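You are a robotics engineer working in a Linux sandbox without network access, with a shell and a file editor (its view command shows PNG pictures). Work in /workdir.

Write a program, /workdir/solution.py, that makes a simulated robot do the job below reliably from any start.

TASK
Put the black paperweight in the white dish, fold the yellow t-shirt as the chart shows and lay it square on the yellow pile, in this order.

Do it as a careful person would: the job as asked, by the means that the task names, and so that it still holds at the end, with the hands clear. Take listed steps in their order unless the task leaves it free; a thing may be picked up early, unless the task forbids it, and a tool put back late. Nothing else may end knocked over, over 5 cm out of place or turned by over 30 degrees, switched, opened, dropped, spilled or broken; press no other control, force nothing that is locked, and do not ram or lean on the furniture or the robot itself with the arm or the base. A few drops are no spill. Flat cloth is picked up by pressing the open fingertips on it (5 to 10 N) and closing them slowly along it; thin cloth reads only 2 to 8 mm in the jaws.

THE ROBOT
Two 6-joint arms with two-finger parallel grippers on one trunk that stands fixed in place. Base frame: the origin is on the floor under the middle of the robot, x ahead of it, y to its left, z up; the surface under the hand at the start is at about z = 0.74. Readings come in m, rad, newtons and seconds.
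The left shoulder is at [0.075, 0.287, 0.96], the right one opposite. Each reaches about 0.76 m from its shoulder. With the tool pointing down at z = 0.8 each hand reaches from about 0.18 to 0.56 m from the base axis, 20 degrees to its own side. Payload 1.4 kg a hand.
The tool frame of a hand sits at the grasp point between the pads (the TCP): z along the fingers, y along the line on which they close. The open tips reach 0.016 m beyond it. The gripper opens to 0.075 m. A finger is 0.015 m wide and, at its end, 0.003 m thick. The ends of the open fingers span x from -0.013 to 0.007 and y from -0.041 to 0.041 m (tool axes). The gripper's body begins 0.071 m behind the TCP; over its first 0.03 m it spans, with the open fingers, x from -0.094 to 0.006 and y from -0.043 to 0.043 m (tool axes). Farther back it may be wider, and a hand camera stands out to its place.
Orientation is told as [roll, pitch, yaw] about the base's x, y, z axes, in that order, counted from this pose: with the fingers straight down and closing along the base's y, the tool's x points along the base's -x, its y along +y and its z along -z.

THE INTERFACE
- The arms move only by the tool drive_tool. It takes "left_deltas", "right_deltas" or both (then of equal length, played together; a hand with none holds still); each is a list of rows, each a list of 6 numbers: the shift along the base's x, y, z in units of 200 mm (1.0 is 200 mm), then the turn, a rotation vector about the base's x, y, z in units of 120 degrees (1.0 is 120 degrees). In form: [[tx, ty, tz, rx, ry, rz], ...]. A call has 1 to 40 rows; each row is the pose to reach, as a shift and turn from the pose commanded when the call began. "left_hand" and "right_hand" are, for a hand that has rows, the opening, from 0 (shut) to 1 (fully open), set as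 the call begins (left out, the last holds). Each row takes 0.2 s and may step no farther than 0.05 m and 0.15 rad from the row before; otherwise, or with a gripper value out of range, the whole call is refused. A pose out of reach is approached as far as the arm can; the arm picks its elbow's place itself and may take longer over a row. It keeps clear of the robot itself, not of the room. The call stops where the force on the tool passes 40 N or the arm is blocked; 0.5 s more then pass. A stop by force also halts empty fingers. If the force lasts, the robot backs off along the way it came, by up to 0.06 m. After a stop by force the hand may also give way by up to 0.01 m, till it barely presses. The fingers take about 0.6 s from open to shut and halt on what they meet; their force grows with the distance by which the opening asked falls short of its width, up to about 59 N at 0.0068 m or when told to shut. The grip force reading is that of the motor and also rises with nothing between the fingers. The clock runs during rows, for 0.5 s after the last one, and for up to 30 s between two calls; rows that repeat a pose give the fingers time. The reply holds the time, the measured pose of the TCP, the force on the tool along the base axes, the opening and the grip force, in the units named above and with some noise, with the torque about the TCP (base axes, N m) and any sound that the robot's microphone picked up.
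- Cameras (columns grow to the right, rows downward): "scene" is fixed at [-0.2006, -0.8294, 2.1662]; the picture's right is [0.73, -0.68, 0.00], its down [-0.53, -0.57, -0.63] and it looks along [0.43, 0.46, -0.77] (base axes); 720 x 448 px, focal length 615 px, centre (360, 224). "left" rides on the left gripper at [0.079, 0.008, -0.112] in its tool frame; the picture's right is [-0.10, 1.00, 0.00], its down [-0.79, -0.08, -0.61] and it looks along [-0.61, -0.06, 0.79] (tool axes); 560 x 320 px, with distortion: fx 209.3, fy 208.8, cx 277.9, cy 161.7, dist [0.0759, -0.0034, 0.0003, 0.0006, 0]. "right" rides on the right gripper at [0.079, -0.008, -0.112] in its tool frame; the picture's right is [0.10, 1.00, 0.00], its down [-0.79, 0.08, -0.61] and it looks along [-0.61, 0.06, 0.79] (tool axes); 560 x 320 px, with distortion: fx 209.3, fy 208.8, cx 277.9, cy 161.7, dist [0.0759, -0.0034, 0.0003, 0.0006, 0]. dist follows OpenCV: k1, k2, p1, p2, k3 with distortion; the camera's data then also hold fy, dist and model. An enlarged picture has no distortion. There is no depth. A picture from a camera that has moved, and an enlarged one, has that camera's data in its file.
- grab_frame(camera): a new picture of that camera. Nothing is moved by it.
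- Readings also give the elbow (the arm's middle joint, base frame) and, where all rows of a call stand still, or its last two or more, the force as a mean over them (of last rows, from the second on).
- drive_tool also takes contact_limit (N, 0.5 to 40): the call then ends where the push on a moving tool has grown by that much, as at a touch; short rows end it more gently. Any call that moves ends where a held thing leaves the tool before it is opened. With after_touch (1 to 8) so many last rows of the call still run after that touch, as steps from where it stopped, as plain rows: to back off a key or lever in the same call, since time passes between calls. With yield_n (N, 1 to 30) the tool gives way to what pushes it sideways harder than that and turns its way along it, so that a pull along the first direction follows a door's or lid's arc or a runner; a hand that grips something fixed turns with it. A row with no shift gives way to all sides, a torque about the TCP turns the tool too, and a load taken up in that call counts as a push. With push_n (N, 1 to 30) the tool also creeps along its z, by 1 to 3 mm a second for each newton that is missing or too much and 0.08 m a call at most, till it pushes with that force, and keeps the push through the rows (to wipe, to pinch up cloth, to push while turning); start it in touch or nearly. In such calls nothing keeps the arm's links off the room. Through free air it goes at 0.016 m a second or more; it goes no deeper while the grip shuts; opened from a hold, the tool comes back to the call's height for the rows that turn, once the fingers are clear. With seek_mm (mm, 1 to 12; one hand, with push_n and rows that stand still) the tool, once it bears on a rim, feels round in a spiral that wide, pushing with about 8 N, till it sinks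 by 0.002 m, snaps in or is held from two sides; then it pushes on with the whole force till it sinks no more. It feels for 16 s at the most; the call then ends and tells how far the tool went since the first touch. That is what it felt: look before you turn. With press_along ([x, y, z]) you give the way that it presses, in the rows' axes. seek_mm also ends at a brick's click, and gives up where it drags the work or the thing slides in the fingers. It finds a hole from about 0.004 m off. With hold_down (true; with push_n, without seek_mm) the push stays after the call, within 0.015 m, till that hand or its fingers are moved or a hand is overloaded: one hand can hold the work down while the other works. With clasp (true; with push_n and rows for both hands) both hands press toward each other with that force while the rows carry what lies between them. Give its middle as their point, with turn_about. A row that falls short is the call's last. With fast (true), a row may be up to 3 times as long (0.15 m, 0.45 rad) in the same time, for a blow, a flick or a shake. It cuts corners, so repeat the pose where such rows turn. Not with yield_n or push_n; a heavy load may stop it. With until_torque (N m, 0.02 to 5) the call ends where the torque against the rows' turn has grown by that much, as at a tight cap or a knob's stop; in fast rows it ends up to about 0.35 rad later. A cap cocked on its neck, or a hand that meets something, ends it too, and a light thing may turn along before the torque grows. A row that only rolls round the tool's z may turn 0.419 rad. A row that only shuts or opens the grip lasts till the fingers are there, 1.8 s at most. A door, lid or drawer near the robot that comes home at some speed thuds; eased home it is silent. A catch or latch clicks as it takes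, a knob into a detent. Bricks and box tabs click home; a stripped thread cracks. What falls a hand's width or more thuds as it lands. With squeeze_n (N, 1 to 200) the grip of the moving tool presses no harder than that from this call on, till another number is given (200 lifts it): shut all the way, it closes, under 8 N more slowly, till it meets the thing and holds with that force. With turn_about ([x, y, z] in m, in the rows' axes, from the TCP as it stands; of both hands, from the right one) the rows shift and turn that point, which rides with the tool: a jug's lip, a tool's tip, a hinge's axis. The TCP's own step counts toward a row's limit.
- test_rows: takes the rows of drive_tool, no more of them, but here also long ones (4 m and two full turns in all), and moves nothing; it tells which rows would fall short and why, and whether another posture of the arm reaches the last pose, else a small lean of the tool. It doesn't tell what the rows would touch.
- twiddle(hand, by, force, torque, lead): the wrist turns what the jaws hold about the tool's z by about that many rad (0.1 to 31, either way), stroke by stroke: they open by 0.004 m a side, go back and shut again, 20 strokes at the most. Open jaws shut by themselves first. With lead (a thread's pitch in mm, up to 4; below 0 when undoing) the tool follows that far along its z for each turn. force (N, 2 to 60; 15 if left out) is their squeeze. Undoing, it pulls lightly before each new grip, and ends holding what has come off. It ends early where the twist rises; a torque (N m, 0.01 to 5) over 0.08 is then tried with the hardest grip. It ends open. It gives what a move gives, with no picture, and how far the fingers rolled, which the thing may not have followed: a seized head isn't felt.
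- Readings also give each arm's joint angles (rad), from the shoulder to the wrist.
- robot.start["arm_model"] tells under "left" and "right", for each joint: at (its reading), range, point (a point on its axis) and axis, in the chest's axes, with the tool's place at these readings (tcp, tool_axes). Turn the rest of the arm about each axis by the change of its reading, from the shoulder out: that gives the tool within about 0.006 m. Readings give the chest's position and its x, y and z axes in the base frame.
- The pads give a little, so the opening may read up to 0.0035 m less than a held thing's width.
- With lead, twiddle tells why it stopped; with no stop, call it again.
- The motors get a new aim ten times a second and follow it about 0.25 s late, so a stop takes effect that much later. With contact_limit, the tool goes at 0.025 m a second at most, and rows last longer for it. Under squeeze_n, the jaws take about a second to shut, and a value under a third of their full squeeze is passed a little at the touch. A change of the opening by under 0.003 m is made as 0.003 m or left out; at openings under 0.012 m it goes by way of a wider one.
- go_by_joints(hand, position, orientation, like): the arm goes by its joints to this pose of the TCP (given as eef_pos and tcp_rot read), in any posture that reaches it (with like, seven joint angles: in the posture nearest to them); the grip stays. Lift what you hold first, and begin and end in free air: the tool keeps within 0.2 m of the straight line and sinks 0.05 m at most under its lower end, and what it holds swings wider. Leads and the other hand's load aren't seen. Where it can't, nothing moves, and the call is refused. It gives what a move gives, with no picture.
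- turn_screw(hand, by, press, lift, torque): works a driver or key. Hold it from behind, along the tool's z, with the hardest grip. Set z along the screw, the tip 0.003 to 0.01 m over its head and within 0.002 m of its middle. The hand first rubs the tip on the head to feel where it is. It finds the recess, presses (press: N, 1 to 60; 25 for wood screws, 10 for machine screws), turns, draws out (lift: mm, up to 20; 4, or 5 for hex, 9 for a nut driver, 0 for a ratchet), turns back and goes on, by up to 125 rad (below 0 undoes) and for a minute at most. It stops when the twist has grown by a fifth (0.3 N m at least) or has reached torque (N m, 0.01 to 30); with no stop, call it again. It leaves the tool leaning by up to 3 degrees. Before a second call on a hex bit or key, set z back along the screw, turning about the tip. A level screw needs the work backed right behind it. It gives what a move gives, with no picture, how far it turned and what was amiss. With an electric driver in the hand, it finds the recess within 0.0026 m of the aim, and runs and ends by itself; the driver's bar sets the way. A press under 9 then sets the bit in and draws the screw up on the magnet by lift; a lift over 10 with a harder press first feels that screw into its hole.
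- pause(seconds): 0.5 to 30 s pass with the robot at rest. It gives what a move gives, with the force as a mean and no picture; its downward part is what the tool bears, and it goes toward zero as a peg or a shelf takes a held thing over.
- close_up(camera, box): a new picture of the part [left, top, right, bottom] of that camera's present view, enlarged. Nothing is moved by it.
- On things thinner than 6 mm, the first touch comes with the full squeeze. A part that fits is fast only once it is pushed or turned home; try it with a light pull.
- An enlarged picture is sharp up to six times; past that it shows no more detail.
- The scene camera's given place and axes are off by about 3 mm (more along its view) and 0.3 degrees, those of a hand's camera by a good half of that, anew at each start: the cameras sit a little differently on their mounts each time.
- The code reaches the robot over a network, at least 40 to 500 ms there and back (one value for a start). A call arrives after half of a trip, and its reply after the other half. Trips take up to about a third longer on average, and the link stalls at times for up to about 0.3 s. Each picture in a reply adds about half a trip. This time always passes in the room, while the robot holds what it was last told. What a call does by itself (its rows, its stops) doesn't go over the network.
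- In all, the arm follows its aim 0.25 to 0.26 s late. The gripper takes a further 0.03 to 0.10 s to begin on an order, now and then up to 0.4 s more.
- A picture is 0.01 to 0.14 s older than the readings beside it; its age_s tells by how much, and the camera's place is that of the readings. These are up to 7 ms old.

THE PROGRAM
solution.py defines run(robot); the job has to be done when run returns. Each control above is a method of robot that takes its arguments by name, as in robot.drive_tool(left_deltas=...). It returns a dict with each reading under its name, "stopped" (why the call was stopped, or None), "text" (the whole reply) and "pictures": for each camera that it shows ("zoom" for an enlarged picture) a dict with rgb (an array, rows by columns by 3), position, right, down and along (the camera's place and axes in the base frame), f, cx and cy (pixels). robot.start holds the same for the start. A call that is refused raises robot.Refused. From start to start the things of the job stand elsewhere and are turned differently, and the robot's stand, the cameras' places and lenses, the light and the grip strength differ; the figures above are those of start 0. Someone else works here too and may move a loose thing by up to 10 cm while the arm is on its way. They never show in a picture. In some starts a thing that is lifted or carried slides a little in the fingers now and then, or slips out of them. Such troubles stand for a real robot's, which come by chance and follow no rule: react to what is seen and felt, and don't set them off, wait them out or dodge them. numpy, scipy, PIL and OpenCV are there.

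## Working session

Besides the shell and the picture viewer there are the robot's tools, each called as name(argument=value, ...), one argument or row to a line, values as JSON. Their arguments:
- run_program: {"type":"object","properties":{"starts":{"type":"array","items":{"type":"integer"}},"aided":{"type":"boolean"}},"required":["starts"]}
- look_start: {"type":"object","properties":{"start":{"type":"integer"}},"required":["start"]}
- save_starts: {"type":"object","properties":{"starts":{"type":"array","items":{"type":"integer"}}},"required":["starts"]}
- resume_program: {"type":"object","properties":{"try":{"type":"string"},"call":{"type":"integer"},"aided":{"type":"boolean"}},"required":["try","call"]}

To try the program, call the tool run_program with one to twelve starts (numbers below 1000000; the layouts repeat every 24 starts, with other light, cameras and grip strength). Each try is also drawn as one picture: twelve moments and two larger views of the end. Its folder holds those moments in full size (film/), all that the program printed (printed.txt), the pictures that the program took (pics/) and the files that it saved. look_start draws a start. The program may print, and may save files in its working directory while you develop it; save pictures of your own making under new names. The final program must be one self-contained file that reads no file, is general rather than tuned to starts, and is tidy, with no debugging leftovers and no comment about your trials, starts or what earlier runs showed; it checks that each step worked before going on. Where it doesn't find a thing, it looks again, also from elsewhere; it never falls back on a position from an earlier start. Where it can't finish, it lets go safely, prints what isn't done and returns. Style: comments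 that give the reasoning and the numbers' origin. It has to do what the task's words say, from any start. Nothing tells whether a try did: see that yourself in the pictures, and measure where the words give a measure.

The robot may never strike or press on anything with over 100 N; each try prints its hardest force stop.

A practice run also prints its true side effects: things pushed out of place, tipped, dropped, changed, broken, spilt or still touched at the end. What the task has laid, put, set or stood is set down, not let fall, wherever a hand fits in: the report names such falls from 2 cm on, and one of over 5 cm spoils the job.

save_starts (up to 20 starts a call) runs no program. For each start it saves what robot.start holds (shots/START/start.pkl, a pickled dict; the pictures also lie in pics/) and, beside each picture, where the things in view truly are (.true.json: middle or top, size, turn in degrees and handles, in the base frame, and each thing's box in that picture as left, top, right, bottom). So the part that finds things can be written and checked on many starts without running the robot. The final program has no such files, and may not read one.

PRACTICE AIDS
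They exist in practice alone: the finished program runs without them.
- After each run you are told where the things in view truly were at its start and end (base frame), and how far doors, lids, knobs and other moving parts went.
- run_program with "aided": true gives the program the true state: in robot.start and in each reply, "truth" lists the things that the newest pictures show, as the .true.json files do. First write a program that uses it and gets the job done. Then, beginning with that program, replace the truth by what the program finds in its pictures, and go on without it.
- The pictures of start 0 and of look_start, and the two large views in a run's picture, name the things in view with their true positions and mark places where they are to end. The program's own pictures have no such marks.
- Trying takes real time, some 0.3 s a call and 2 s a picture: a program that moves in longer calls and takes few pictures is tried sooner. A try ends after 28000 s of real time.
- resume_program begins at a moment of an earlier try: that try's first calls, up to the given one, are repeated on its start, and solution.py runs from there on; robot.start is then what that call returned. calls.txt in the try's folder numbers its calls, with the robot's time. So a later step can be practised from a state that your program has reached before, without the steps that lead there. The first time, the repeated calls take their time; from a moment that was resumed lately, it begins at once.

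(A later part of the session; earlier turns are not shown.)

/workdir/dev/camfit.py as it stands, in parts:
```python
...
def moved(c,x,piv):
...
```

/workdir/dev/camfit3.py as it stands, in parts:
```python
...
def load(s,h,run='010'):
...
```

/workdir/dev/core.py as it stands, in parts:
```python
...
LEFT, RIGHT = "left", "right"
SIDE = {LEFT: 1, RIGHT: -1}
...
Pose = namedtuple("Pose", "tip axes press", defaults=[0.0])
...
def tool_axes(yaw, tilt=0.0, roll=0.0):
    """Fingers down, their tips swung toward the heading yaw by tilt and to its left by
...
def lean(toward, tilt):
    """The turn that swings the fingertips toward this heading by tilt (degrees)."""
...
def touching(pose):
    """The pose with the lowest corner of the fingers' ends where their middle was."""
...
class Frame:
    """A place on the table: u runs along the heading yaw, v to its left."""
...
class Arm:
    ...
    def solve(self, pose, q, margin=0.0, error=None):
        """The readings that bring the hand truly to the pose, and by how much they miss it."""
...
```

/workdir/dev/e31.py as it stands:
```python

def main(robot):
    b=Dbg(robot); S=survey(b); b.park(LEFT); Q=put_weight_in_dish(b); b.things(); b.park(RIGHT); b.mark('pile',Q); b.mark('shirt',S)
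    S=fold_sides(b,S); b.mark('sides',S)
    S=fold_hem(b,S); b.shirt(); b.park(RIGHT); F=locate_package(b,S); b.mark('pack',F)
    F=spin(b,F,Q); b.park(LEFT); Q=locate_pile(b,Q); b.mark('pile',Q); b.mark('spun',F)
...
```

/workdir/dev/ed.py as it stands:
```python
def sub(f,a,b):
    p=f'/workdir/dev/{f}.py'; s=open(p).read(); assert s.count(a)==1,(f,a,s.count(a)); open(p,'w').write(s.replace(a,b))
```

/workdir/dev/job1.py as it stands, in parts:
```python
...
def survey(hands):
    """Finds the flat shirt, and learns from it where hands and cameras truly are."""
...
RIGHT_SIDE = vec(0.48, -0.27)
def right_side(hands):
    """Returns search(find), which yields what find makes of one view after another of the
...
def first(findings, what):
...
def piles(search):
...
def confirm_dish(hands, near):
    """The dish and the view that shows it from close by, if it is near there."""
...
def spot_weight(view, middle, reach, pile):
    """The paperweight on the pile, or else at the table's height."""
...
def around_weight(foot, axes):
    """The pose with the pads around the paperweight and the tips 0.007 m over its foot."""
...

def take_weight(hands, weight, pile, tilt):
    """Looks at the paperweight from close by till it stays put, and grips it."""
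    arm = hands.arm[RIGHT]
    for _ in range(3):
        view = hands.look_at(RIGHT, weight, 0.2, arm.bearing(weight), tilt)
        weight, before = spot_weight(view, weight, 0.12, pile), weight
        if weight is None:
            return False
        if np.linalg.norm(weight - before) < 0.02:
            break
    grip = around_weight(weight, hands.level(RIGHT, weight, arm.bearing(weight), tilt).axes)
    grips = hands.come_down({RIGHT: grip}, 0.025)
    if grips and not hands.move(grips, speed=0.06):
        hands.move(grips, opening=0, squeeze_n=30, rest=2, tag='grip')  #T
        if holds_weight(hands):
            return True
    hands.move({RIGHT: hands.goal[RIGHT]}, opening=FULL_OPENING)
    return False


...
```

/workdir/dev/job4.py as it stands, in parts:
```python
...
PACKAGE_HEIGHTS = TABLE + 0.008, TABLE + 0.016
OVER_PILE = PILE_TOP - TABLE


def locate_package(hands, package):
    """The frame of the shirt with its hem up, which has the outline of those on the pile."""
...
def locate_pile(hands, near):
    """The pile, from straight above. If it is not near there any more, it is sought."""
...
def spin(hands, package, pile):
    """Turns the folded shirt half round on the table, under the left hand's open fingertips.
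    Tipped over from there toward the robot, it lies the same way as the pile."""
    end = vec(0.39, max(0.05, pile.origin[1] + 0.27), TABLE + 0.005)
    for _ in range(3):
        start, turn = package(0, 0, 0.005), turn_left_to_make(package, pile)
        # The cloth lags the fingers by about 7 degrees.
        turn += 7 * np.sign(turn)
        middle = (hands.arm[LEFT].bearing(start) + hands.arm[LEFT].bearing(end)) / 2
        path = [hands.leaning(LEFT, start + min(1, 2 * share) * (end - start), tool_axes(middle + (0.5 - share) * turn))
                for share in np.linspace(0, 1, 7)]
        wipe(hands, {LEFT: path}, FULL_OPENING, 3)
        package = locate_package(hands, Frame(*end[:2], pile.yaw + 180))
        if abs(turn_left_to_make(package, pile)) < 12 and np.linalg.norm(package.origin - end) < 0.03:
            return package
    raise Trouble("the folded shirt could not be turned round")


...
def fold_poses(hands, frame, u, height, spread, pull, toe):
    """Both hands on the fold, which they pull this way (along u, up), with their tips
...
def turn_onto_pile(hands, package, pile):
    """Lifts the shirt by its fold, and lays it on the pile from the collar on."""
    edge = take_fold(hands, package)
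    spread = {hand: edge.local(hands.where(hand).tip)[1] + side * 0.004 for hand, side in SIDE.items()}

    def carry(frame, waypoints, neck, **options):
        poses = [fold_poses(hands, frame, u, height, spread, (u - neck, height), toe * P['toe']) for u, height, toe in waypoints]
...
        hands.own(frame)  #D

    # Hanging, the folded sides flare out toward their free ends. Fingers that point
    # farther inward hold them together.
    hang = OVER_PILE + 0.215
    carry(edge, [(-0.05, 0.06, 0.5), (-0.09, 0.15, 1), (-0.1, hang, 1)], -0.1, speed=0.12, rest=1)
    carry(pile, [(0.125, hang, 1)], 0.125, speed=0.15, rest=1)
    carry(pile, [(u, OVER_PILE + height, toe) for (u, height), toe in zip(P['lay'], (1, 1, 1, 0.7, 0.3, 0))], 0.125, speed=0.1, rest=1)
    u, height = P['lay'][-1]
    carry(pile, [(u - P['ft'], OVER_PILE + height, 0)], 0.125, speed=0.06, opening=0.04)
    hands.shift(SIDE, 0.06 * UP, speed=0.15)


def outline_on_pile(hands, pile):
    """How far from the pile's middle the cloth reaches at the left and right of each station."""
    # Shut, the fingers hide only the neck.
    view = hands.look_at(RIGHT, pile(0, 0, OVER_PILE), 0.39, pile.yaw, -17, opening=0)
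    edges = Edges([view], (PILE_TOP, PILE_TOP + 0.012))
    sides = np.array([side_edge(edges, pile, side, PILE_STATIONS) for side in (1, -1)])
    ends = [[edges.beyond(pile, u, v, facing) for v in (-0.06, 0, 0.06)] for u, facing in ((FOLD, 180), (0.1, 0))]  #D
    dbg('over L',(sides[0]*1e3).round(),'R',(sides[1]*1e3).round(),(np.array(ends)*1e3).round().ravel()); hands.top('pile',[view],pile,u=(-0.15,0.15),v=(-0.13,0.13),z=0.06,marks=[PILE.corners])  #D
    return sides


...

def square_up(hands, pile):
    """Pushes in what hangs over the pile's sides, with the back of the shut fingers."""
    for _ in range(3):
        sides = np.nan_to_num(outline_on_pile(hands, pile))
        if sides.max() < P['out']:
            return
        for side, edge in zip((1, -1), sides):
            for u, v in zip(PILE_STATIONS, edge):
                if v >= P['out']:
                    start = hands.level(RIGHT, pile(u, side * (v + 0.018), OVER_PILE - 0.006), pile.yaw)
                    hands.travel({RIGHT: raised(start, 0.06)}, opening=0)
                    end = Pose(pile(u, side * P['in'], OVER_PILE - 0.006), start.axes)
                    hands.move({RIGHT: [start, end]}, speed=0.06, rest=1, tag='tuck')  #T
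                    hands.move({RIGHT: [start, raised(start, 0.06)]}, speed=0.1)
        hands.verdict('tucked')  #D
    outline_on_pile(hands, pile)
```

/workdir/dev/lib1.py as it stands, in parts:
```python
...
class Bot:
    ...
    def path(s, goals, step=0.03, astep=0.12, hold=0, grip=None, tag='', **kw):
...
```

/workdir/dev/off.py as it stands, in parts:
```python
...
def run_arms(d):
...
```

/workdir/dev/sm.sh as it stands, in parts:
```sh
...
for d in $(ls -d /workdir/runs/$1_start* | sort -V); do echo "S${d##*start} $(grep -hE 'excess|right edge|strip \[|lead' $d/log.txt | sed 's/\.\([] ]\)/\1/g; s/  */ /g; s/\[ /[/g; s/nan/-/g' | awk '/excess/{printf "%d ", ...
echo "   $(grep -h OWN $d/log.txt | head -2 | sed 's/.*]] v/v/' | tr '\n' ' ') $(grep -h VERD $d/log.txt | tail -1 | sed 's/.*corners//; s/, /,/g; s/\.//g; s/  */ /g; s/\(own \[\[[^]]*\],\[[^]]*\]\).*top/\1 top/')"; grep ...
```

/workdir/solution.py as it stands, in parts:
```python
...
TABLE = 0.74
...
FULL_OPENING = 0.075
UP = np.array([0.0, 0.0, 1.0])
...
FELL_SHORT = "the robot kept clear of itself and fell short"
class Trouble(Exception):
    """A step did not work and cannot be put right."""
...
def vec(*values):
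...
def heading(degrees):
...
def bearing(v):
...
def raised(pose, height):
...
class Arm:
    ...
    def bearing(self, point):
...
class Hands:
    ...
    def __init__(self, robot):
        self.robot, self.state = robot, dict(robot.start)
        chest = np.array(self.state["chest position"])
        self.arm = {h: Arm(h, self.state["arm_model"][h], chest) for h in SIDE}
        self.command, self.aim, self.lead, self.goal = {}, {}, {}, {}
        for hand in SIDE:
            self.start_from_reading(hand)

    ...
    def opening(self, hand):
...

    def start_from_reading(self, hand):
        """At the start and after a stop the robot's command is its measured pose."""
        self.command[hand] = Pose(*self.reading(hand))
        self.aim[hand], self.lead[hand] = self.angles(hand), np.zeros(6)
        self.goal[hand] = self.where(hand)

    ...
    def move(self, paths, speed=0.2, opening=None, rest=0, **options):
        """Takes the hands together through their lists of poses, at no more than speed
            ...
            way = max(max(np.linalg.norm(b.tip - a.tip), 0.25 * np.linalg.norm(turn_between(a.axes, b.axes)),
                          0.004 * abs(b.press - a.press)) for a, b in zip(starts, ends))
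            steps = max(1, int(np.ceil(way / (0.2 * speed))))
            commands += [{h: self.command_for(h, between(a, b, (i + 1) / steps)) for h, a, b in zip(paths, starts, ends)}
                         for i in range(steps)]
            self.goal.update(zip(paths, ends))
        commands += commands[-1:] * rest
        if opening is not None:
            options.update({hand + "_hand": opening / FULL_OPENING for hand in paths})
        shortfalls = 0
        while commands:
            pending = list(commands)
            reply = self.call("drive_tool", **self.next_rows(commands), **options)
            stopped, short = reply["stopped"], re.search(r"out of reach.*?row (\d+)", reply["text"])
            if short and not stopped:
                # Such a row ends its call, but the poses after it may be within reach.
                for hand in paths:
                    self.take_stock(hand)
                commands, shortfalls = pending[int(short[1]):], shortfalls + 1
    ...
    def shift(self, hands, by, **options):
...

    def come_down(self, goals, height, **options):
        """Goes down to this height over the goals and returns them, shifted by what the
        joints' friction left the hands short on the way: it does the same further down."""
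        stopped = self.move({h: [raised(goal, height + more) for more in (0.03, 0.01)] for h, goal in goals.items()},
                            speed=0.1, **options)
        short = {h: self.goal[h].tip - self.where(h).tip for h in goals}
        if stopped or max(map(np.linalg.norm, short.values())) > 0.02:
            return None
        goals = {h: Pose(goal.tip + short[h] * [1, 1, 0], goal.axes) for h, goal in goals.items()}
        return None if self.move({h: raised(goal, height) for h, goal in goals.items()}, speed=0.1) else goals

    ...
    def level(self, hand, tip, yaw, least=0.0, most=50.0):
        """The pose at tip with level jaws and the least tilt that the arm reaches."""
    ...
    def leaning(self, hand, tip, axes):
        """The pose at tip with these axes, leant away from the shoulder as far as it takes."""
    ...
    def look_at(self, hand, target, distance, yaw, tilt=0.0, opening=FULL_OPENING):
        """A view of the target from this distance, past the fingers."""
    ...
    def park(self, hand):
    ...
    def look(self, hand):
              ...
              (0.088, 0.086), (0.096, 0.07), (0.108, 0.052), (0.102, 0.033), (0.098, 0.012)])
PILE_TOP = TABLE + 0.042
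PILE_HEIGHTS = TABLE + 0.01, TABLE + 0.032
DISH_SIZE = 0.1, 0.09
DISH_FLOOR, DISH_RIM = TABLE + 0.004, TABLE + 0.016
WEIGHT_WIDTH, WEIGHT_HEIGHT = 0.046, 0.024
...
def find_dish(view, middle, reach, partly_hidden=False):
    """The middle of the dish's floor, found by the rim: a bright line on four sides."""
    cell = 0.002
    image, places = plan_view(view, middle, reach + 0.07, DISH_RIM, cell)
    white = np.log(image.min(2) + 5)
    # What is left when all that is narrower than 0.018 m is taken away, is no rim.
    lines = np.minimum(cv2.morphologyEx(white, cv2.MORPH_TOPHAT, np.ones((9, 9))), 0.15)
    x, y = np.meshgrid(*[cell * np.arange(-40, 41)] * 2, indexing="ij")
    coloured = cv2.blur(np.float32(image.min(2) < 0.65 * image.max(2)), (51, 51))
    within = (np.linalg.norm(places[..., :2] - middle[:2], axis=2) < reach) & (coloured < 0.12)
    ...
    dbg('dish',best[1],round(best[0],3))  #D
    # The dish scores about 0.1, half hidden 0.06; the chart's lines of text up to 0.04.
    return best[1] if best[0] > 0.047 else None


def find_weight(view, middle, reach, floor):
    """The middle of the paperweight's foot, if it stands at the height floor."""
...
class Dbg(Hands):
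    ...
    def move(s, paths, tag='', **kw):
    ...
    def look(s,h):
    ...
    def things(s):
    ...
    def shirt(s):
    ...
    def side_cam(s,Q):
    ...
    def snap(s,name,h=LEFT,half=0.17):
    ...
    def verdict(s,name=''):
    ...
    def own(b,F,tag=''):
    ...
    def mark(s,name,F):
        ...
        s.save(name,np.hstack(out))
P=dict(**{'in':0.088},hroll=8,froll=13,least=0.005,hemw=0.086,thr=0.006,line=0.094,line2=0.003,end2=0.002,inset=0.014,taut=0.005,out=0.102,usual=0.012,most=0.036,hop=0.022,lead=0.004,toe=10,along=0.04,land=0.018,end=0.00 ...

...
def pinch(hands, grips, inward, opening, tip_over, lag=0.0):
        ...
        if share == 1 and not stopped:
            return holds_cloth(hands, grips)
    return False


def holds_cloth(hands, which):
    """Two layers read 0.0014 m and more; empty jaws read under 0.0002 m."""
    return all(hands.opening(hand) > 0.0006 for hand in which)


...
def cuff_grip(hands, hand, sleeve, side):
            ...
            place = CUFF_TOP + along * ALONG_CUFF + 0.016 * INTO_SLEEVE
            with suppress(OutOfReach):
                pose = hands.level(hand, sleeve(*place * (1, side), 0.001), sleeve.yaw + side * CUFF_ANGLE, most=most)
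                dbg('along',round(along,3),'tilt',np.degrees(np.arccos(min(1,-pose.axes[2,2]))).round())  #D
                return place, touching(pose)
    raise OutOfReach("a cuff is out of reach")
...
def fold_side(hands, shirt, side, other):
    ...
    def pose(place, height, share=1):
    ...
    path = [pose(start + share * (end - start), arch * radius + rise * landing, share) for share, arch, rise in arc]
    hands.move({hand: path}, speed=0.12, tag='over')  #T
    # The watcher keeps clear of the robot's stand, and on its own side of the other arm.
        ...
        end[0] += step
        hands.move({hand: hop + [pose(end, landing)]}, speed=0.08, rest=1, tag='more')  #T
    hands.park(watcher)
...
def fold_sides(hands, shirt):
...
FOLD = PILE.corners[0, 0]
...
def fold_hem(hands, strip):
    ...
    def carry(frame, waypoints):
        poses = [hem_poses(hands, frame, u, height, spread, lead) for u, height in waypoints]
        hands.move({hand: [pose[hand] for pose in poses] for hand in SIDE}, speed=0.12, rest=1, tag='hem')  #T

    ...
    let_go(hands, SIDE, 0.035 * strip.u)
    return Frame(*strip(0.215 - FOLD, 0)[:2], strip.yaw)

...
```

View /workdir/runs/051_start2/film.png

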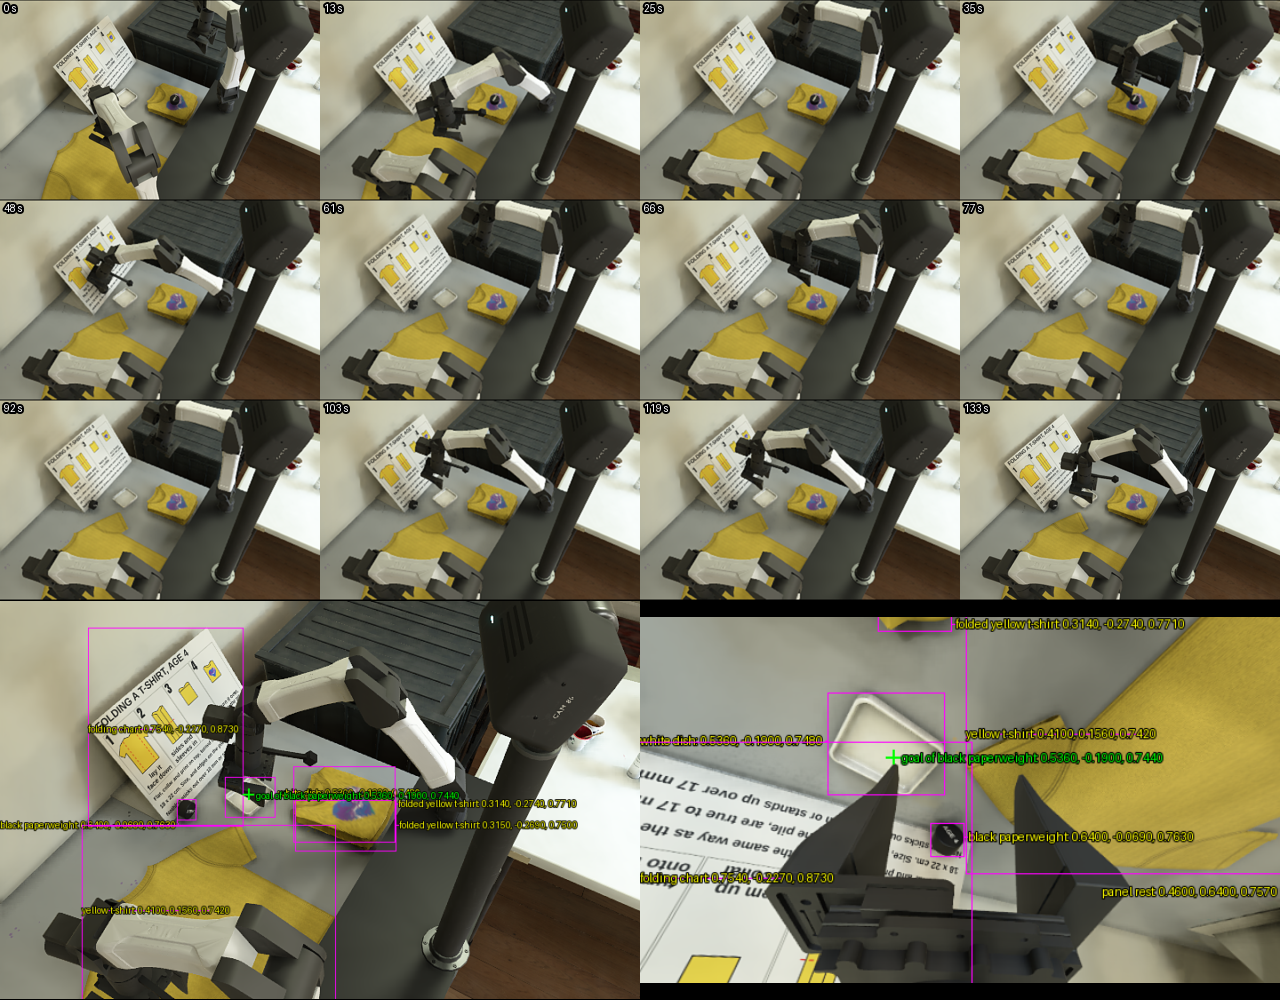

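```bash
cd /workdir; cat dev/off.py | head -30; for d in runs/049_start* runs/050_start* runs/051_start*; do grep -A1 -m1 '\] carry' $d/log.txt | tail -1 | awk '{printf "%s ",$NF}'; done; echo; grep -h '^    dish' runs/049_start*/log.txt runs/05*_start*/log.txt | awk '{print $NF}' | sort -n | uniq -c | awk '{printf "%s:%s ",$2,$1}'; echo; grep -h 'folding chart' -r runs/050_start0/printed.txt | head -1; python3 - <<'E'
import json,glob
for s in range(12):
    T={}
    for f in glob.glob(f'/workdir/shots/{s}/pics/*.true.json'):
        d=json.load(open(f)); d=d if isinstance(d,list) else d.get('things',d.get('truth'))
        for o in d: T[o['name']]=o
    if 'folding chart' in T: c=T['folding chart']; print(s,c['centre'],c.get('size'),c.get('yaw'),T.get('white dish',{}).get('centre'))
E
```

```text
import sys,json,glob,pickle,time
sys.path.insert(0,'/workdir/dev')
from core import *
np.set_printoptions(precision=4, suppress=True, linewidth=170)
def truth(s,name):
    for c in ('scene','left','right'):
        r=[o for o in json.load(open(f'/workdir/shots/{s}/pics/000_{c}.true.json'))['things'] if o['name']==name]
        if r: return max(r,key=lambda o:o.get('centre',[0,0,0])[2])
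def true_shirt(T):
    c=np.array(T['own_corners']); o=(c[0]+c[1])/2; return Frame(o[0],o[1],bearing((c[2]+c[3])/2-o))
def loadpic(f):
    c={k:(np.array(v) if isinstance(v,list) else v) for k,v in json.load(open(f[:-4]+'.json')).items()}; c['rgb']=cv2.imread(f)[...,::-1].copy(); return c
def views010(s):
    d=json.load(open(f'/workdir/runs/010_start{s}/cal.json')); V={}
    for h in SIDE:
        A=Arm(h,d['model'][h],vec(0,0,0.96)); V[h]=[]
        for e,f in zip([e for e in d['data'] if e['h']==h],sorted(glob.glob(f'/workdir/runs/010_start{s}/pics/*_{h}.png'))[1:]):
            V[h].append(View(loadpic(f),A,np.array(e['q'])[A.joints],np.array(e['p']),Rotation.from_euler('xyz',e['r']).as_matrix()@FINGERS_DOWN))
    return V
def run_arms(d):
    c=json.load(open(f'{d}/cal.json')); A={h:Arm(h,c['model'][h],vec(0,0,0.96)) for h in SIDE}; return A,c
def view_from(d,f,h=None):
    """rebuild a View of a saved picture of run d"""
    h=h or f[:-4].split('_')[-1]; s=int(d.split('start')[-1]); A,c=run_arms(d); arm=A[h]
    p0=loadpic(f'{d}/pics/000_{h}.png'); pic=loadpic(f)
    tcp0,tool0,_=arm.read_pose(arm.zero); R=lambda p:np.c_[p['right'],p['down'],p['along']]
    tool=Rotation.from_matrix(R(pic)@(tool0.T@R(p0)).T).as_matrix(); tcp=pic['position']-tool@tool0.T@(p0['position']-tcp0)
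    q,m=arm.solve(Pose(tcp+tool@TIP,tool),arm.mid); arm.error=np.array(c['error'][h])
    return View(pic,arm,q,tcp,tool),Frame(*c['S'])
def show_edges(w,F,shape=None,u=(-0.05,0.5),v=(-0.32,0.32),z=0.003,heights=SHIRT_HEIGHTS,extra=()):
0.074 0.06 0.074 0.086 0.068 0.076 0.079 0.074 0.079 0.084 0.072 0.086 0.076 0.058 0.075 0.094 0.067 0.072 0.069 0.073 0.069 0.081 0.072 0.076 0.074 0.072 0.09 0.055 0.074 0.067 0.074 0.092 0.081 
0.044:1 0.045:1 0.046:1 0.051:1 0.055:1 0.058:1 0.06:1 0.067:3 0.068:1 0.069:2 0.07:1 0.072:6 0.073:1 0.074:8 0.075:1 0.076:4 0.077:2 0.079:3 0.08:1 0.081:5 0.082:1 0.084:3 0.086:3 0.087:2 0.088:1 0.09:4 0.091:2 0.092:3 0.093:1 0.094:3 0.096:7 0.097:2 0.098:2 0.099:3 0.1:2 0.102:4 0.103:2 0.104:6 0.105:2 0.106:2 0.107:3 0.109:6 0.11:5 0.111:3 0.112:2 0.113:2 0.114:3 0.115:7 0.116:1 0.117:1 0.118:3 0.12:1 0.122:1 0.123:1 0.125:1 
3 [0.8, -0.22, 0.873] [0.42, 0.193, 0.265] -90.0 [0.623, -0.18, 0.748]
4 [0.762, -0.267, 0.873] [0.42, 0.193, 0.265] -91.0 [0.564, -0.333, 0.748]
10 [0.782, -0.25, 0.873] [0.42, 0.193, 0.265] -89.0 [0.611, -0.333, 0.748]
11 [0.744, -0.171, 0.873] [0.42, 0.193, 0.265] -90.0 [0.537, -0.248, 0.748]
```

```bash
cd /workdir; for s in 0 3 4 5 6 7 10 11; do echo == $s; grep -h 'package' runs/051_start$s/log.txt | tail -1 | sed 's/\.\([] ]\)/\1/g; s/  */ /g; s/\[ /[/g'; sed -n '/MARK spun/,/VERDICT laid/p' runs/051_start$s/log.txt | grep -E 'press|pinch' | cut -c1-200 | sed 's/t=[0-9]* w=[0-9]* //; s/  */ /g; s/\[ /[/g; s/, /,/g';  grep -h OWN runs/051_start$s/log.txt | head -3 | sed 's/, /,/g' | tr '\n' ' '; echo; done; python3 dev/pks.py 051 pk:-1 laid:0
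```

```text
== 0
 package [86 87 86 84] [86 87 88 89] fold [-1 2 -2] 0.92 178.9
[123] press l [0.491 0.108 0.75 ] e=[0 0 2] 0d F=[1 0 10] o=44.4 | r [0.486 -0.021 0.747] e=[3 0 2] 2d F=[4 2 12] o=44.4
[125] pinch l [0.467 0.109 0.752] e=[11 -1 5] 2d F=[4 -1 7] o=6.6 | r [0.461 -0.013 0.75 ] e=[13 6 5] 3d F=[4 1 7] o=5.7
OWN  256 [[-48,57,86],[-54,-45,94],[3,5,55]] v 89 -87 OWN  250 [[-5,67,70],[-31,-54,78],[20,5,52]] v 89 -81 OWN  72 [[137,78,59],[123,-57,52],[175,-7,43]] v 94 -88 
== 3
 package [84 82 77 77] [85 87 89 89] fold [-2 0 -2] 0.79 176.3
[121] press l [0.493 0.099 0.75 ] e=[0 0 3] 0d F=[-3 1 9] o=44.9 | r [0.476 -0.03 0.749] e=[1 -1 3] 1d F=[0 2 9] o=44.5
[123] pinch l [0.469 0.1 0.752] e=[10 -3 5] 2d F=[4 -1 6] o=7.2 | r [0.454 -0.024 0.749] e=[13 1 3] 3d F=[3 0 5] o=5.3
OWN  255 [[-44,72,91],[-36,-40,79],[5,40,48]] v 110 -63 OWN  250 [[-14,71,77],[-26,-44,70],[34,38,46]] v 115 -61 OWN  69 [[134,80,43],[156,-90,56],[205,45,41]] v 119 -78 
== 4
 package [87 88 83 83] [85 86 88 90] fold [-4 1 1] 0.89 179.5
[119] press l [0.494 0.11 0.75 ] e=[1 0 2] 0d F=[2 0 10] o=45.0 | r [0.486 -0.018 0.75 ] e=[3 1 4] 4d F=[0 0 8] o=44.6
[121] pinch l [0.468 0.108 0.753] e=[9 -4 5] 2d F=[4 0 7] o=5.3 | r [0.464 -0.014 0.75 ] e=[15 3 5] 3d F=[5 2 7] o=6.8
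OWN  255 [[-38,47,74],[-53,-45,89],[-4,2,52]] v 94 -68 OWN  252 [[-10,48,62],[-40,-44,80],[22,1,50]] v 91 -78 OWN  73 [[160,52,48],[126,-45,56],[176,-11,45]] v 93 -89 
== 5
 package [85 82 80 78] [86 87 88 89] fold [-1 1 -2] 0.73 180.1
[121] press l [0.486 0.106 0.752] e=[-3 2 4] 1d F=[0 0 11] o=44.6 | r [0.481 -0.024 0.747] e=[0 -1 2] 1d F=[-1 0 8] o=45.0
[123] pinch l [0.464 0.105 0.751] e=[10 0 3] 3d F=[5 0 6] o=8.4 | r [0.458 -0.018 0.749] e=[11 3 3] 2d F=[4 1 6] o=5.9
OWN  253 [[-40,43,87],[-39,-43,71],[-4,7,58]] v 81 -87 OWN  253 [[-7,52,81],[-13,-63,67],[34,4,60]] v 84 -92 OWN  71 [[158,41,52],[152,-67,43],[175,8,44]] v 98 -93 
== 6
 package [92 92 89 90] [88 86 89 90] fold [-0 3 1] 0.9 173.5
[123] press l [0.492 0.101 0.75 ] e=[-1 1 2] 1d F=[-2 0 9] o=44.2 | r [0.479 -0.025 0.747] e=[0 1 2] 0d F=[-5 -2 8] o=44.5
[125] pinch l [0.467 0.105 0.752] e=[8 0 5] 2d F=[4 0 7] o=6.7 | r [0.457 -0.017 0.748] e=[12 4 3] 3d F=[4 2 6] o=6.7
OWN  257 [[-36,60,83],[-54,-53,90],[-4,5,58]] v 80 -85 OWN  252 [[-7,65,75],[-25,-38,76],[26,11,55]] v 92 -81 OWN  75 [[152,55,46],[136,-46,52],[176,5,43]] v 96 -86 
== 7
 package [81 82 84 86] [85 85 87 90] fold [-3 -0 0] 0.95 182.5
[119] press l [0.488 0.124 0.751] e=[-1 1 4] 1d F=[1 1 11] o=44.5 | r [0.496 -0.002 0.747] e=[1 0 1] 6d F=[-3 -1 9] o=44.9
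[121] pinch l [0.465 0.124 0.75 ] e=[10 3 3] 2d F=[4 0 8] o=6.6 | r [0.472 0.004 0.75 ] e=[11 7 5] 3d F=[6 3 7] o=5.5
OWN  256 [[-26,42,87],[-45,-48,81],[5,4,54]] v 77 -85 OWN  253 [[-2,42,78],[-28,-56,74],[24,4,54]] v 90 -85 OWN  69 [[144,53,50],[154,-66,46],[182,1,43]] v 102 -89 
== 10
 package [82 85 87 88] [85 85 87 90] fold [-2 3 2] 0.94 180.6
[121] press l [0.504 0.108 0.753] e=[-1 0 5] 1d F=[-5 0 10] o=44.4 | r [0.502 -0.018 0.746] e=[1 1 1] 2d F=[-4 -2 8] o=45.1
[123] pinch l [0.483 0.108 0.752] e=[13 0 5] 3d F=[5 0 7] o=7.7 | r [0.476 -0.016 0.748] e=[10 5 3] 3d F=[4 1 6] o=6.6
OWN  257 [[-45,53,89],[-48,-60,91],[-3,-31,58]] v 79 -102 OWN  252 [[-14,51,65],[-14,-60,70],[31,-27,53]] v 74 -107 OWN  75 [[157,59,46],[143,-63,49],[177,-32,43]] v 85 -111 
== 11
 package [87 86 84 84] [85 87 89 88] fold [-3 0 -2] 0.88 178.5
[121] press l [0.49 0.117 0.751] e=[0 1 3] 0d F=[-2 1 9] o=45.1 | r [0.478 -0.012 0.746] e=[-2 -1 0] 1d F=[-3 -1 9] o=44.8
[123] pinch l [0.463 0.116 0.752] e=[8 -2 4] 2d F=[4 0 7] o=6.4 | r [0.456 -0.007 0.748] e=[10 3 3] 2d F=[5 2 6] o=7.0
OWN  253 [[-35,36,81],[-37,-70,92],[11,-5,56]] v 71 -87 OWN  254 [[-18,37,72],[-20,-58,79],[26,-4,57]] v 73 -100 OWN  72 [[141,36,60],[141,-63,48],[177,-9,43]] v 84 -109 
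```

View /tmp/sheet.png

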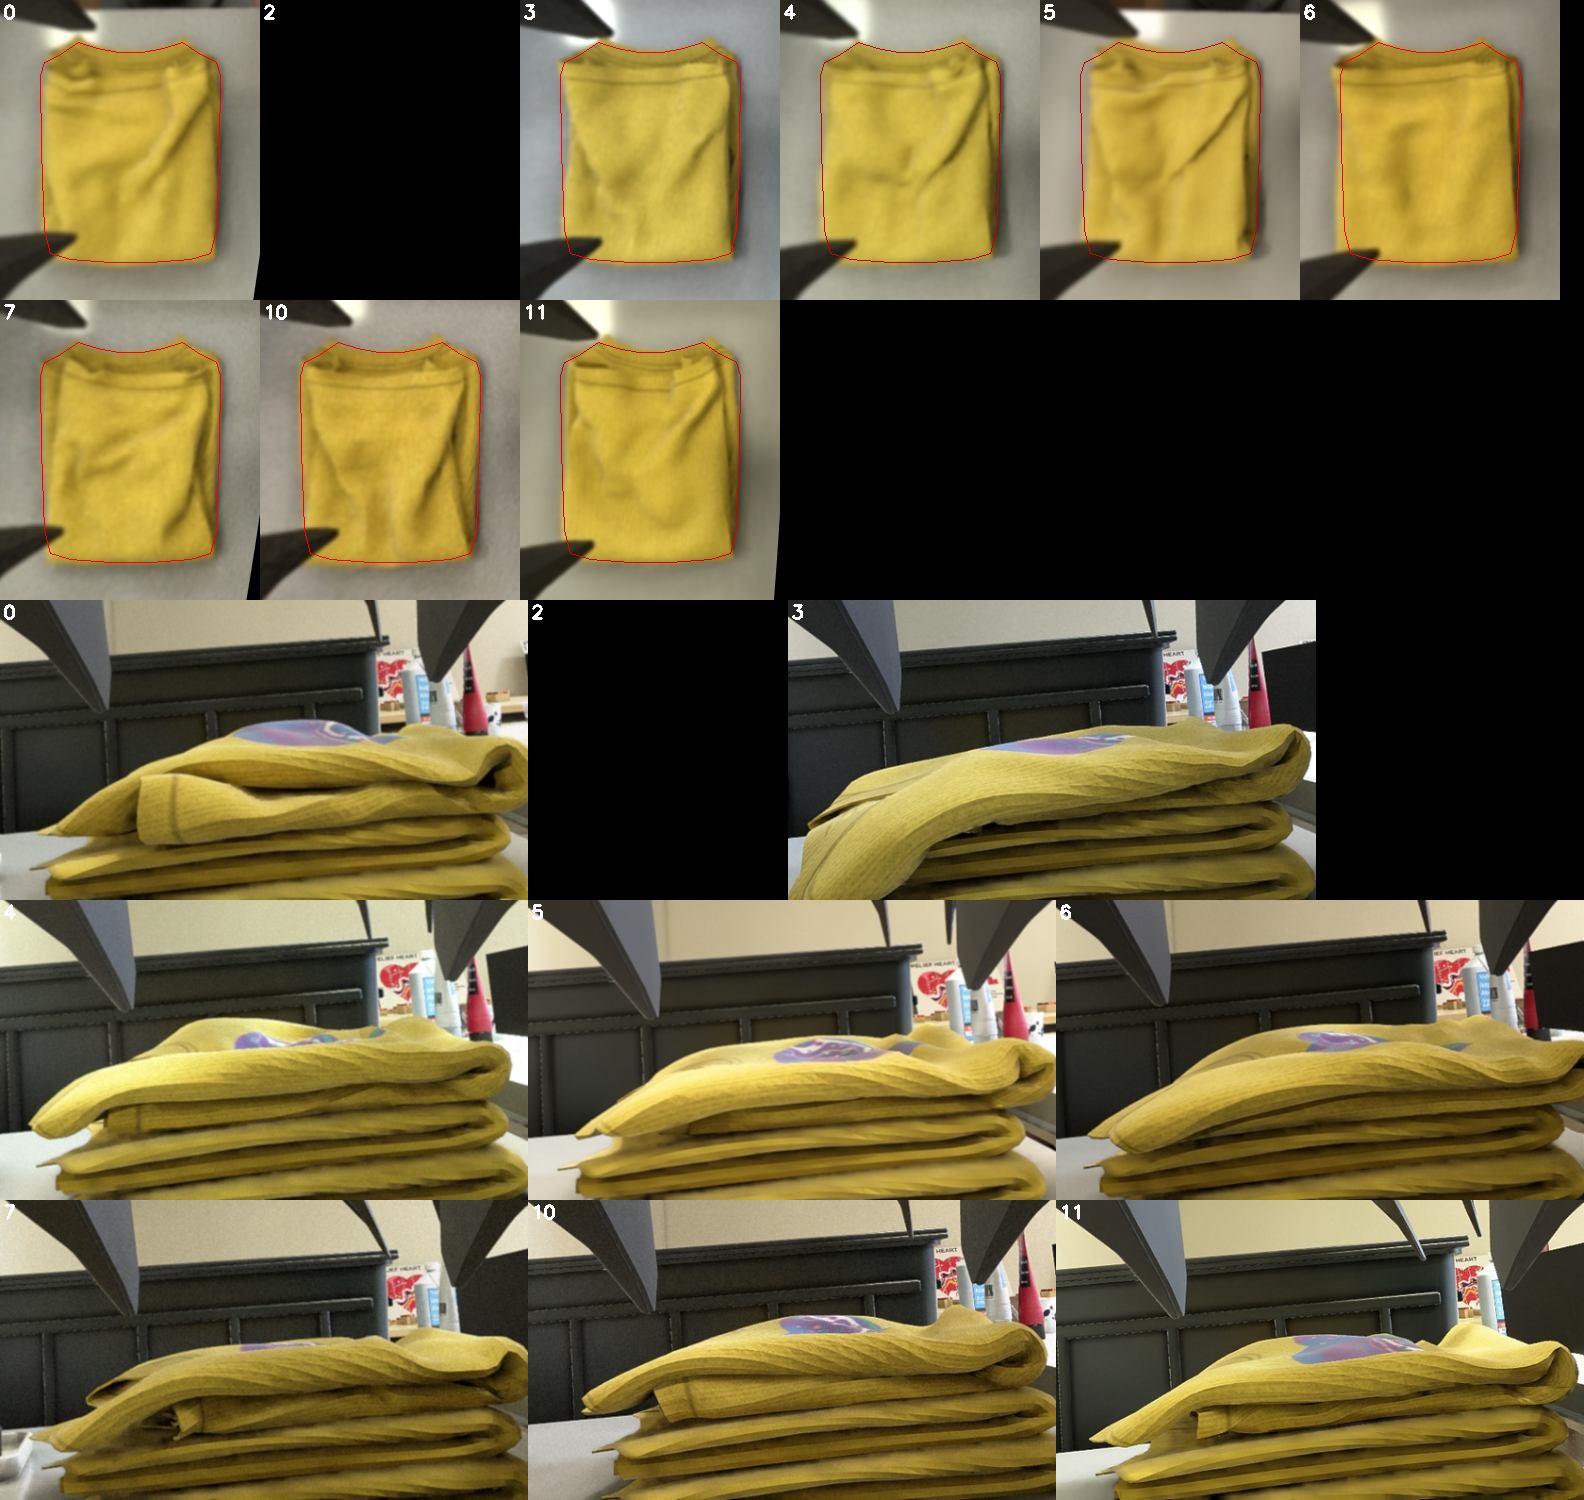

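```bash
cd /workdir; cat > /tmp/reach.py <<'E'
import sys; sys.path.insert(0,'/workdir/dev')
from off import *
A,c=run_arms('/workdir/runs/051_start3')
for h in SIDE: print(h,np.degrees(A[h].limits).round().tolist())
for name,G in (('now',{LEFT:(-90,35),RIGHT:(72,18)}),('r90',{LEFT:(-90,35),RIGHT:(90,18)}),('r30',{LEFT:(-90,25),RIGHT:(90,28)})):
  print(name)
  for y in (0.05,0.02,-0.01):
    out=[]
    for x in (0.39,0.37,0.35,0.33,0.31):
        e=Frame(x+0.112,y,0); r=[]
        for h,(yaw,tilt) in G.items():
            best=-1
            for roll in range(0,60,2):
                p=touching(Pose(e(-0.016,SIDE[h]*0.07,0.003),tool_axes(yaw,tilt))); p=Pose(p.tip,lean(180,roll)@p.axes)
                if A[h].solve(p,A[h].mid,0.06,np.zeros(12))[1]<2e-4: best=roll
                else: break
            r.append(best)
        out.append((x,*r))
    print(y,out)
E
python3 /tmp/reach.py
```

```text
left [[-148.0, 173.0], [-88.0, 118.0], [2.0, 175.0], [-88.0, 88.0], [2.0, 178.0], [-118.0, 118.0]]
right [[-148.0, 173.0], [-88.0, 118.0], [2.0, 175.0], [-88.0, 88.0], [2.0, 178.0], [-118.0, 118.0]]
now
0.05 [(0.39, 22, 10), (0.37, 28, 14), (0.35, 32, 18), (0.33, 36, 24), (0.31, 38, 28)]
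0.02 [(0.39, 22, 12), (0.37, 26, 18), (0.35, 32, 22), (0.33, 36, 26), (0.31, 40, 32)]
-0.01 [(0.39, 20, 16), (0.37, 24, 20), (0.35, 30, 24), (0.33, 36, 30), (0.31, 40, 34)]
r90
0.05 [(0.39, 22, 8), (0.37, 28, 12), (0.35, 32, 16), (0.33, 36, 22), (0.31, 38, 26)]
0.02 [(0.39, 22, 10), (0.37, 26, 16), (0.35, 32, 20), (0.33, 36, 24), (0.31, 40, 30)]
-0.01 [(0.39, 20, 14), (0.37, 24, 18), (0.35, 30, 22), (0.33, 36, 28), (0.31, 40, 32)]
r30
0.05 [(0.39, 20, 14), (0.37, 24, 18), (0.35, 28, 22), (0.33, 32, 28), (0.31, 36, 32)]
0.02 [(0.39, 18, 16), (0.37, 22, 20), (0.35, 26, 26), (0.33, 32, 30), (0.31, 34, 36)]
-0.01 [(0.39, 16, 18), (0.37, 20, 22), (0.35, 24, 28), (0.33, 30, 32), (0.31, 34, 36)]
```

```bash
cd /workdir; python3 - <<'E'
import sys; sys.path.insert(0,'/workdir/dev')
from ed import sub
# --- core: which hands are shut on something
sub('core',"        self.command, self.aim, self.lead, self.goal = {}, {}, {}, {}\n","        self.command, self.aim, self.lead, self.goal = {}, {}, {}, {}\n        self.shut = dict.fromkeys(SIDE, False)\n")
sub('core','''    def start_from_reading(self, hand):''','''    def holds(self, hand):
        """Two layers of cloth read 0.0014 m and more; empty jaws read under 0.0004 m."""
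        return self.shut[hand] and self.opening(hand) > 0.0006

    def start_from_reading(self, hand):''')
sub('core','''            options.update({hand + "_hand": opening / FULL_OPENING for hand in paths})
''','''            options.update({hand + "_hand": opening / FULL_OPENING for hand in paths})
            self.shut.update(dict.fromkeys(paths, opening == 0))
''')
sub('core','''    def come_down(self, goals''','''    def set_down(self):
        """Lowers whatever is held till it rests on something, lets go and rises."""
        holding = list(filter(self.holds, SIDE))
        if holding:
            # The limit lies above the joints' friction.
            self.move({h: raised(self.goal[h], TABLE + 0.01 - self.goal[h].tip[2]) for h in holding}, contact_limit=18)
            self.move({h: self.goal[h] for h in holding}, opening=FULL_OPENING, rest=2)
            self.shift(holding, 0.06 * UP)

    def come_down(self, goals''')
# --- dish
sub('see','''    # The dish scores about 0.1, half hidden 0.06; the chart's lines of text up to 0.04.
    return best[1] if best[0] > 0.047 else None''','''    # The dish scores 0.08 to 0.12. The chart's lines of text score up to 0.04, and up to
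    # 0.055 where a side may be missing.
    return best[1] if best[0] > (0.075 if partly_hidden else 0.047) else None''')
s=open('/workdir/dev/job1.py').read()
s=s[:s.index('def take_weight')]+'''def confirm_weight(hands, near, pile, tilt):
    """The paperweight, if it is near there, looked at from close by till it stays put."""
    for _ in range(3):
        view = hands.look_at(RIGHT, near, 0.2, hands.arm[RIGHT].bearing(near), tilt)
        near, before = spot_weight(view, near, 0.12, pile), near
        if near is None or np.linalg.norm(near - before) < 0.02:
            break
    return near


def take_weight(hands, weight, tilt):
    grip = around_weight(weight, hands.level(RIGHT, weight, hands.arm[RIGHT].bearing(weight), tilt).axes)
    grips = hands.come_down({RIGHT: grip}, 0.025)
    if grips and not hands.move(grips, speed=0.06):
        hands.move(grips, opening=0, squeeze_n=30, rest=2, tag='grip')  #T
    return holds_weight(hands)


def holds_weight(hands):
    return abs(hands.opening(RIGHT) - WEIGHT_WIDTH) < 0.008


def carry_weight(hands, dish, tilt):
    """Carries the paperweight low to the dish and sets it down. Returns whether it got there."""
    # Its foot passes 0.015 m over the pile, so that it has not far to fall if it slips.
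    height = PILE_TOP + 0.015 - DISH_FLOOR
    lift = max(0.015, DISH_FLOOR + height + 0.007 - hands.goal[RIGHT].tip[2])
    if hands.shift([RIGHT], lift * UP, speed=0.06):
        return False
    for _ in range(2):
        put = around_weight(dish, tool_axes(hands.arm[RIGHT].bearing(dish), tilt))
        if hands.move({RIGHT: raised(put, height)}, speed=0.12, rest=1, tag='carry') or not holds_weight(hands):  #T
            return False
        # The dish may have been moved. The load hides part of it, so trust only a clear sight.
        seen = find_dish(hands.look(RIGHT), dish, 0.11, partly_hidden=True)
        if seen is None or np.linalg.norm(seen - dish) < 0.025:
            break
        dish = seen
    goals = hands.come_down({RIGHT: put}, 0.018)
    return goals and not hands.move({RIGHT: goals[RIGHT]._replace(press=2)}, speed=0.04, rest=1, tag='put')  #T


def weights(hands, search, pile):
    """Yields places where the paperweight seems to be, the pile's top first."""
    view = hands.look_at(RIGHT, pile(0, 0, OVER_PILE), 0.28, hands.arm[RIGHT].bearing(pile.origin))
    on_pile = spot_weight(view, pile.origin, 0.13, pile)
    if on_pile is not None:
        yield on_pile
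    yield from search(lambda view: spot_weight(view, RIGHT_SIDE, 0.3, pile))


def put_weight_in_dish(hands):
    """Returns the pile, which is looked for on the way."""
    hands.park(LEFT)
    known = []
    for _ in range(6):
        search = right_side(hands)
        dishes = chain(known, search(lambda view: find_dish(view, RIGHT_SIDE, 0.3)))
        dish, view = first((confirm_dish(hands, near) for near in dishes), "dish")
        known = [dish]
        weight = find_weight(view, dish, 0.06, DISH_FLOOR)
        pile = first(piles(search), "pile")
        # Farther from the middle it would be on the rim.
        if weight is not None and np.linalg.norm(weight - dish) < 0.016:
            hands.park(RIGHT)
            return pile
        # Gripped with the tilt that the dish's distance calls for, it arrives level.
        away = hands.arm[RIGHT].bearing(dish)
        tilt = np.degrees(np.arccos(-hands.level(RIGHT, dish + 0.06 * UP + 0.005 * heading(away), away, 5).axes[2, 2]))
        places = chain([] if weight is None else [weight], weights(hands, search, pile))
        weight = first((confirm_weight(hands, near, pile, tilt) for near in places), "paperweight")
        hands.things()  #D
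        if take_weight(hands, weight, tilt) and carry_weight(hands, dish, tilt):
            # Wider open, the fingers would push the dish.
            hands.move({RIGHT: hands.goal[RIGHT]}, opening=WEIGHT_WIDTH + 0.01)
        hands.set_down()
        hands.shift([RIGHT], 0.05 * UP, speed=0.1)
        hands.things()  #D
    raise Trouble("the paperweight is not in the dish")
'''
open('/workdir/dev/job1.py','w').write(s)
sub('see',"PILE_TOP = TABLE + 0.042\n","OVER_PILE = 0.042\nPILE_TOP = TABLE + OVER_PILE\n")
sub('job4',"OVER_PILE = PILE_TOP - TABLE\n","")
# --- cloth
sub('job2','''            return holds_cloth(hands, grips)
    return False


def holds_cloth(hands, which):
    """Two layers read 0.0014 m and more; empty jaws read under 0.0002 m."""
    return all(hands.opening(hand) > 0.0006 for hand in which)
''','''            return all(map(hands.holds, grips))
    return False


def carry_cloth(hands, waypoints, **options):
    """Takes the cloth through the waypoints, each a pose for every hand that holds it.
    After a stop it goes on from the nearest one."""
    which = list(waypoints[0])
    for _ in range(3):
        stopped = hands.move({hand: [poses[hand] for poses in waypoints] for hand in which}, **options)
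        if not all(map(hands.holds, which)):
            raise Trouble("the shirt slipped out of the fingers")
        if stopped in (None, FELL_SHORT):
            return
        ways = [np.linalg.norm(poses[which[0]].tip - hands.goal[which[0]].tip) for poses in waypoints]
        waypoints = waypoints[np.argmin(ways):]
    raise Trouble("an arm was stopped while it carried the shirt")
''')
sub('job2','''        with suppress(OutOfReach):
            return touching(hands.level(hand, tip, yaw))
        return touching(hands.leaning(hand, tip, tool_axes(yaw, 30)))
''','''        with suppress(OutOfReach):
            return {hand: touching(hands.level(hand, tip, yaw))}
        return {hand: touching(hands.leaning(hand, tip, tool_axes(yaw, 30)))}
''')
sub('job2',"hands.move({hand: path}, speed=0.12, tag='over')","carry_cloth(hands, path, speed=0.12, tag='over')")
sub('job2',"hands.move({hand: hop + [pose(end, landing)]}, speed=0.08, rest=1, tag='more')","carry_cloth(hands, hop + [pose(end, landing)], speed=0.08, rest=1, tag='more')")
sub('job3',"hands.move({hand: [pose[hand] for pose in poses] for hand in SIDE}, speed=0.12, rest=1, tag='hem')","carry_cloth(hands, poses, speed=0.12, rest=1, tag='hem')")
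sub('job3','''    return Frame(*strip(0.215 - FOLD, 0)[:2], strip.yaw)''','''    hands.shirt()  #D
    hands.park(RIGHT)
    return locate_package(hands, Frame(*strip(0.215 - FOLD, 0)[:2], strip.yaw))''')
sub('job4','''    def carry(frame, waypoints, neck, **options):
        poses = [fold_poses(hands, frame, u, height, spread, (u - neck, height), toe * P['toe']) for u, height, toe in waypoints]
        hands.move({hand: [pose[hand] for pose in poses] for hand in SIDE}, tag='carry', **options)  #T
        hands.own(frame)  #D
''','''    def poses(frame, neck, u, height, toe):
        return fold_poses(hands, frame, u, height, spread, (u - neck, height), toe * P['toe'])

    def carry(frame, neck, waypoints, speed):
        carry_cloth(hands, [poses(frame, neck, *waypoint) for waypoint in waypoints], speed=speed, rest=1, tag='carry')  #T
        hands.own(frame)  #D
''')
s=open('/workdir/dev/job4.py').read()
s=s[:s.index("    carry(edge, [(-0.05")]+'''    carry(edge, -0.1, [(-0.05, 0.06, 0.5), (-0.09, 0.15, 1), (-0.1, hang, 1)], 0.12)
    neck = P['lay'][0][0]
    carry(pile, neck, [(neck, hang, 1)], 0.15)
    carry(pile, neck, [(u, OVER_PILE + height, toe) for (u, height), toe in zip(P['lay'], (1, 1, 1, 0.7, 0.3, 0))], 0.1)
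    u, height = P['lay'][-1]
    hands.move(poses(pile, neck, u - P['ft'], OVER_PILE + height, 0), speed=0.06, opening=0.04)
    hands.shift(SIDE, 0.06 * UP, speed=0.15)


'''+s[s.index('def outline_on_pile'):s.index('def square_up')].rstrip()+'\n'
open('/workdir/dev/job4.py','w').write(s)
sub('job4','''    end = vec(0.39, max(0.05, pile.origin[1] + 0.27), TABLE + 0.005)
''','''    # Its corners sweep a circle that has to clear the pile and the table's edge. It ends
    # nearer, where the wrists can bend back over its far end.
    spot = vec(0.39, max(0.02, pile.origin[1] + 0.27), TABLE + 0.005)
    end = spot - (0.04, 0, 0)
''')
sub('job4','''        middle = (hands.arm[LEFT].bearing(start) + hands.arm[LEFT].bearing(end)) / 2
        path = [hands.leaning(LEFT, start + min(1, 2 * share) * (end - start), tool_axes(middle + (0.5 - share) * turn))
                for share in np.linspace(0, 1, 7)]
''','''        middle = (hands.arm[LEFT].bearing(start) + hands.arm[LEFT].bearing(end)) / 2
        places = list(np.linspace(start, spot, 4)) + [spot, spot, end]
        path = [hands.leaning(LEFT, place, tool_axes(middle + (0.5 - share) * turn))
                for place, share in zip(places, np.linspace(0, 1, 7))]
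''')
sub('dbg',"froll=13,","froll=18,")
sub('dbg',"lay=[(0.125,0.195),(0.085,0.18),(0.035,0.145),(-0.015,0.10),(-0.055,0.055),(-0.088,0.028)]","lay=[(0.13,0.195),(0.09,0.18),(0.04,0.145),(-0.01,0.10),(-0.05,0.055),(-0.083,0.028)]")
open('/workdir/dev/e31.py','w').write('''
def main(robot):
    b=Dbg(robot); S=survey(b); Q=put_weight_in_dish(b); b.things(); b.mark('pile',Q); b.mark('shirt',S)
    S=fold_sides(b,S); b.mark('sides',S)
    F=fold_hem(b,S); b.mark('pack',F)
    F=spin(b,F,Q); b.park(LEFT); Q=locate_pile(b,Q); b.mark('pile',Q); b.mark('spun',F)
    turn_onto_pile(b,F,Q); b.verdict('laid'); b.side_cam(Q); b.mark('laid',Q); b.snap('laid',half=0.15); outline_on_pile(b,Q)
''')
E
python3 dev/build.py core see dbg job1 job2 job3 job4 e31; python3 -m pyflakes solution.py 2>&1 | head; grep -n "holds_cloth\|let_go_of" solution.py
```

```text
python3.13: No module named pyflakes
```

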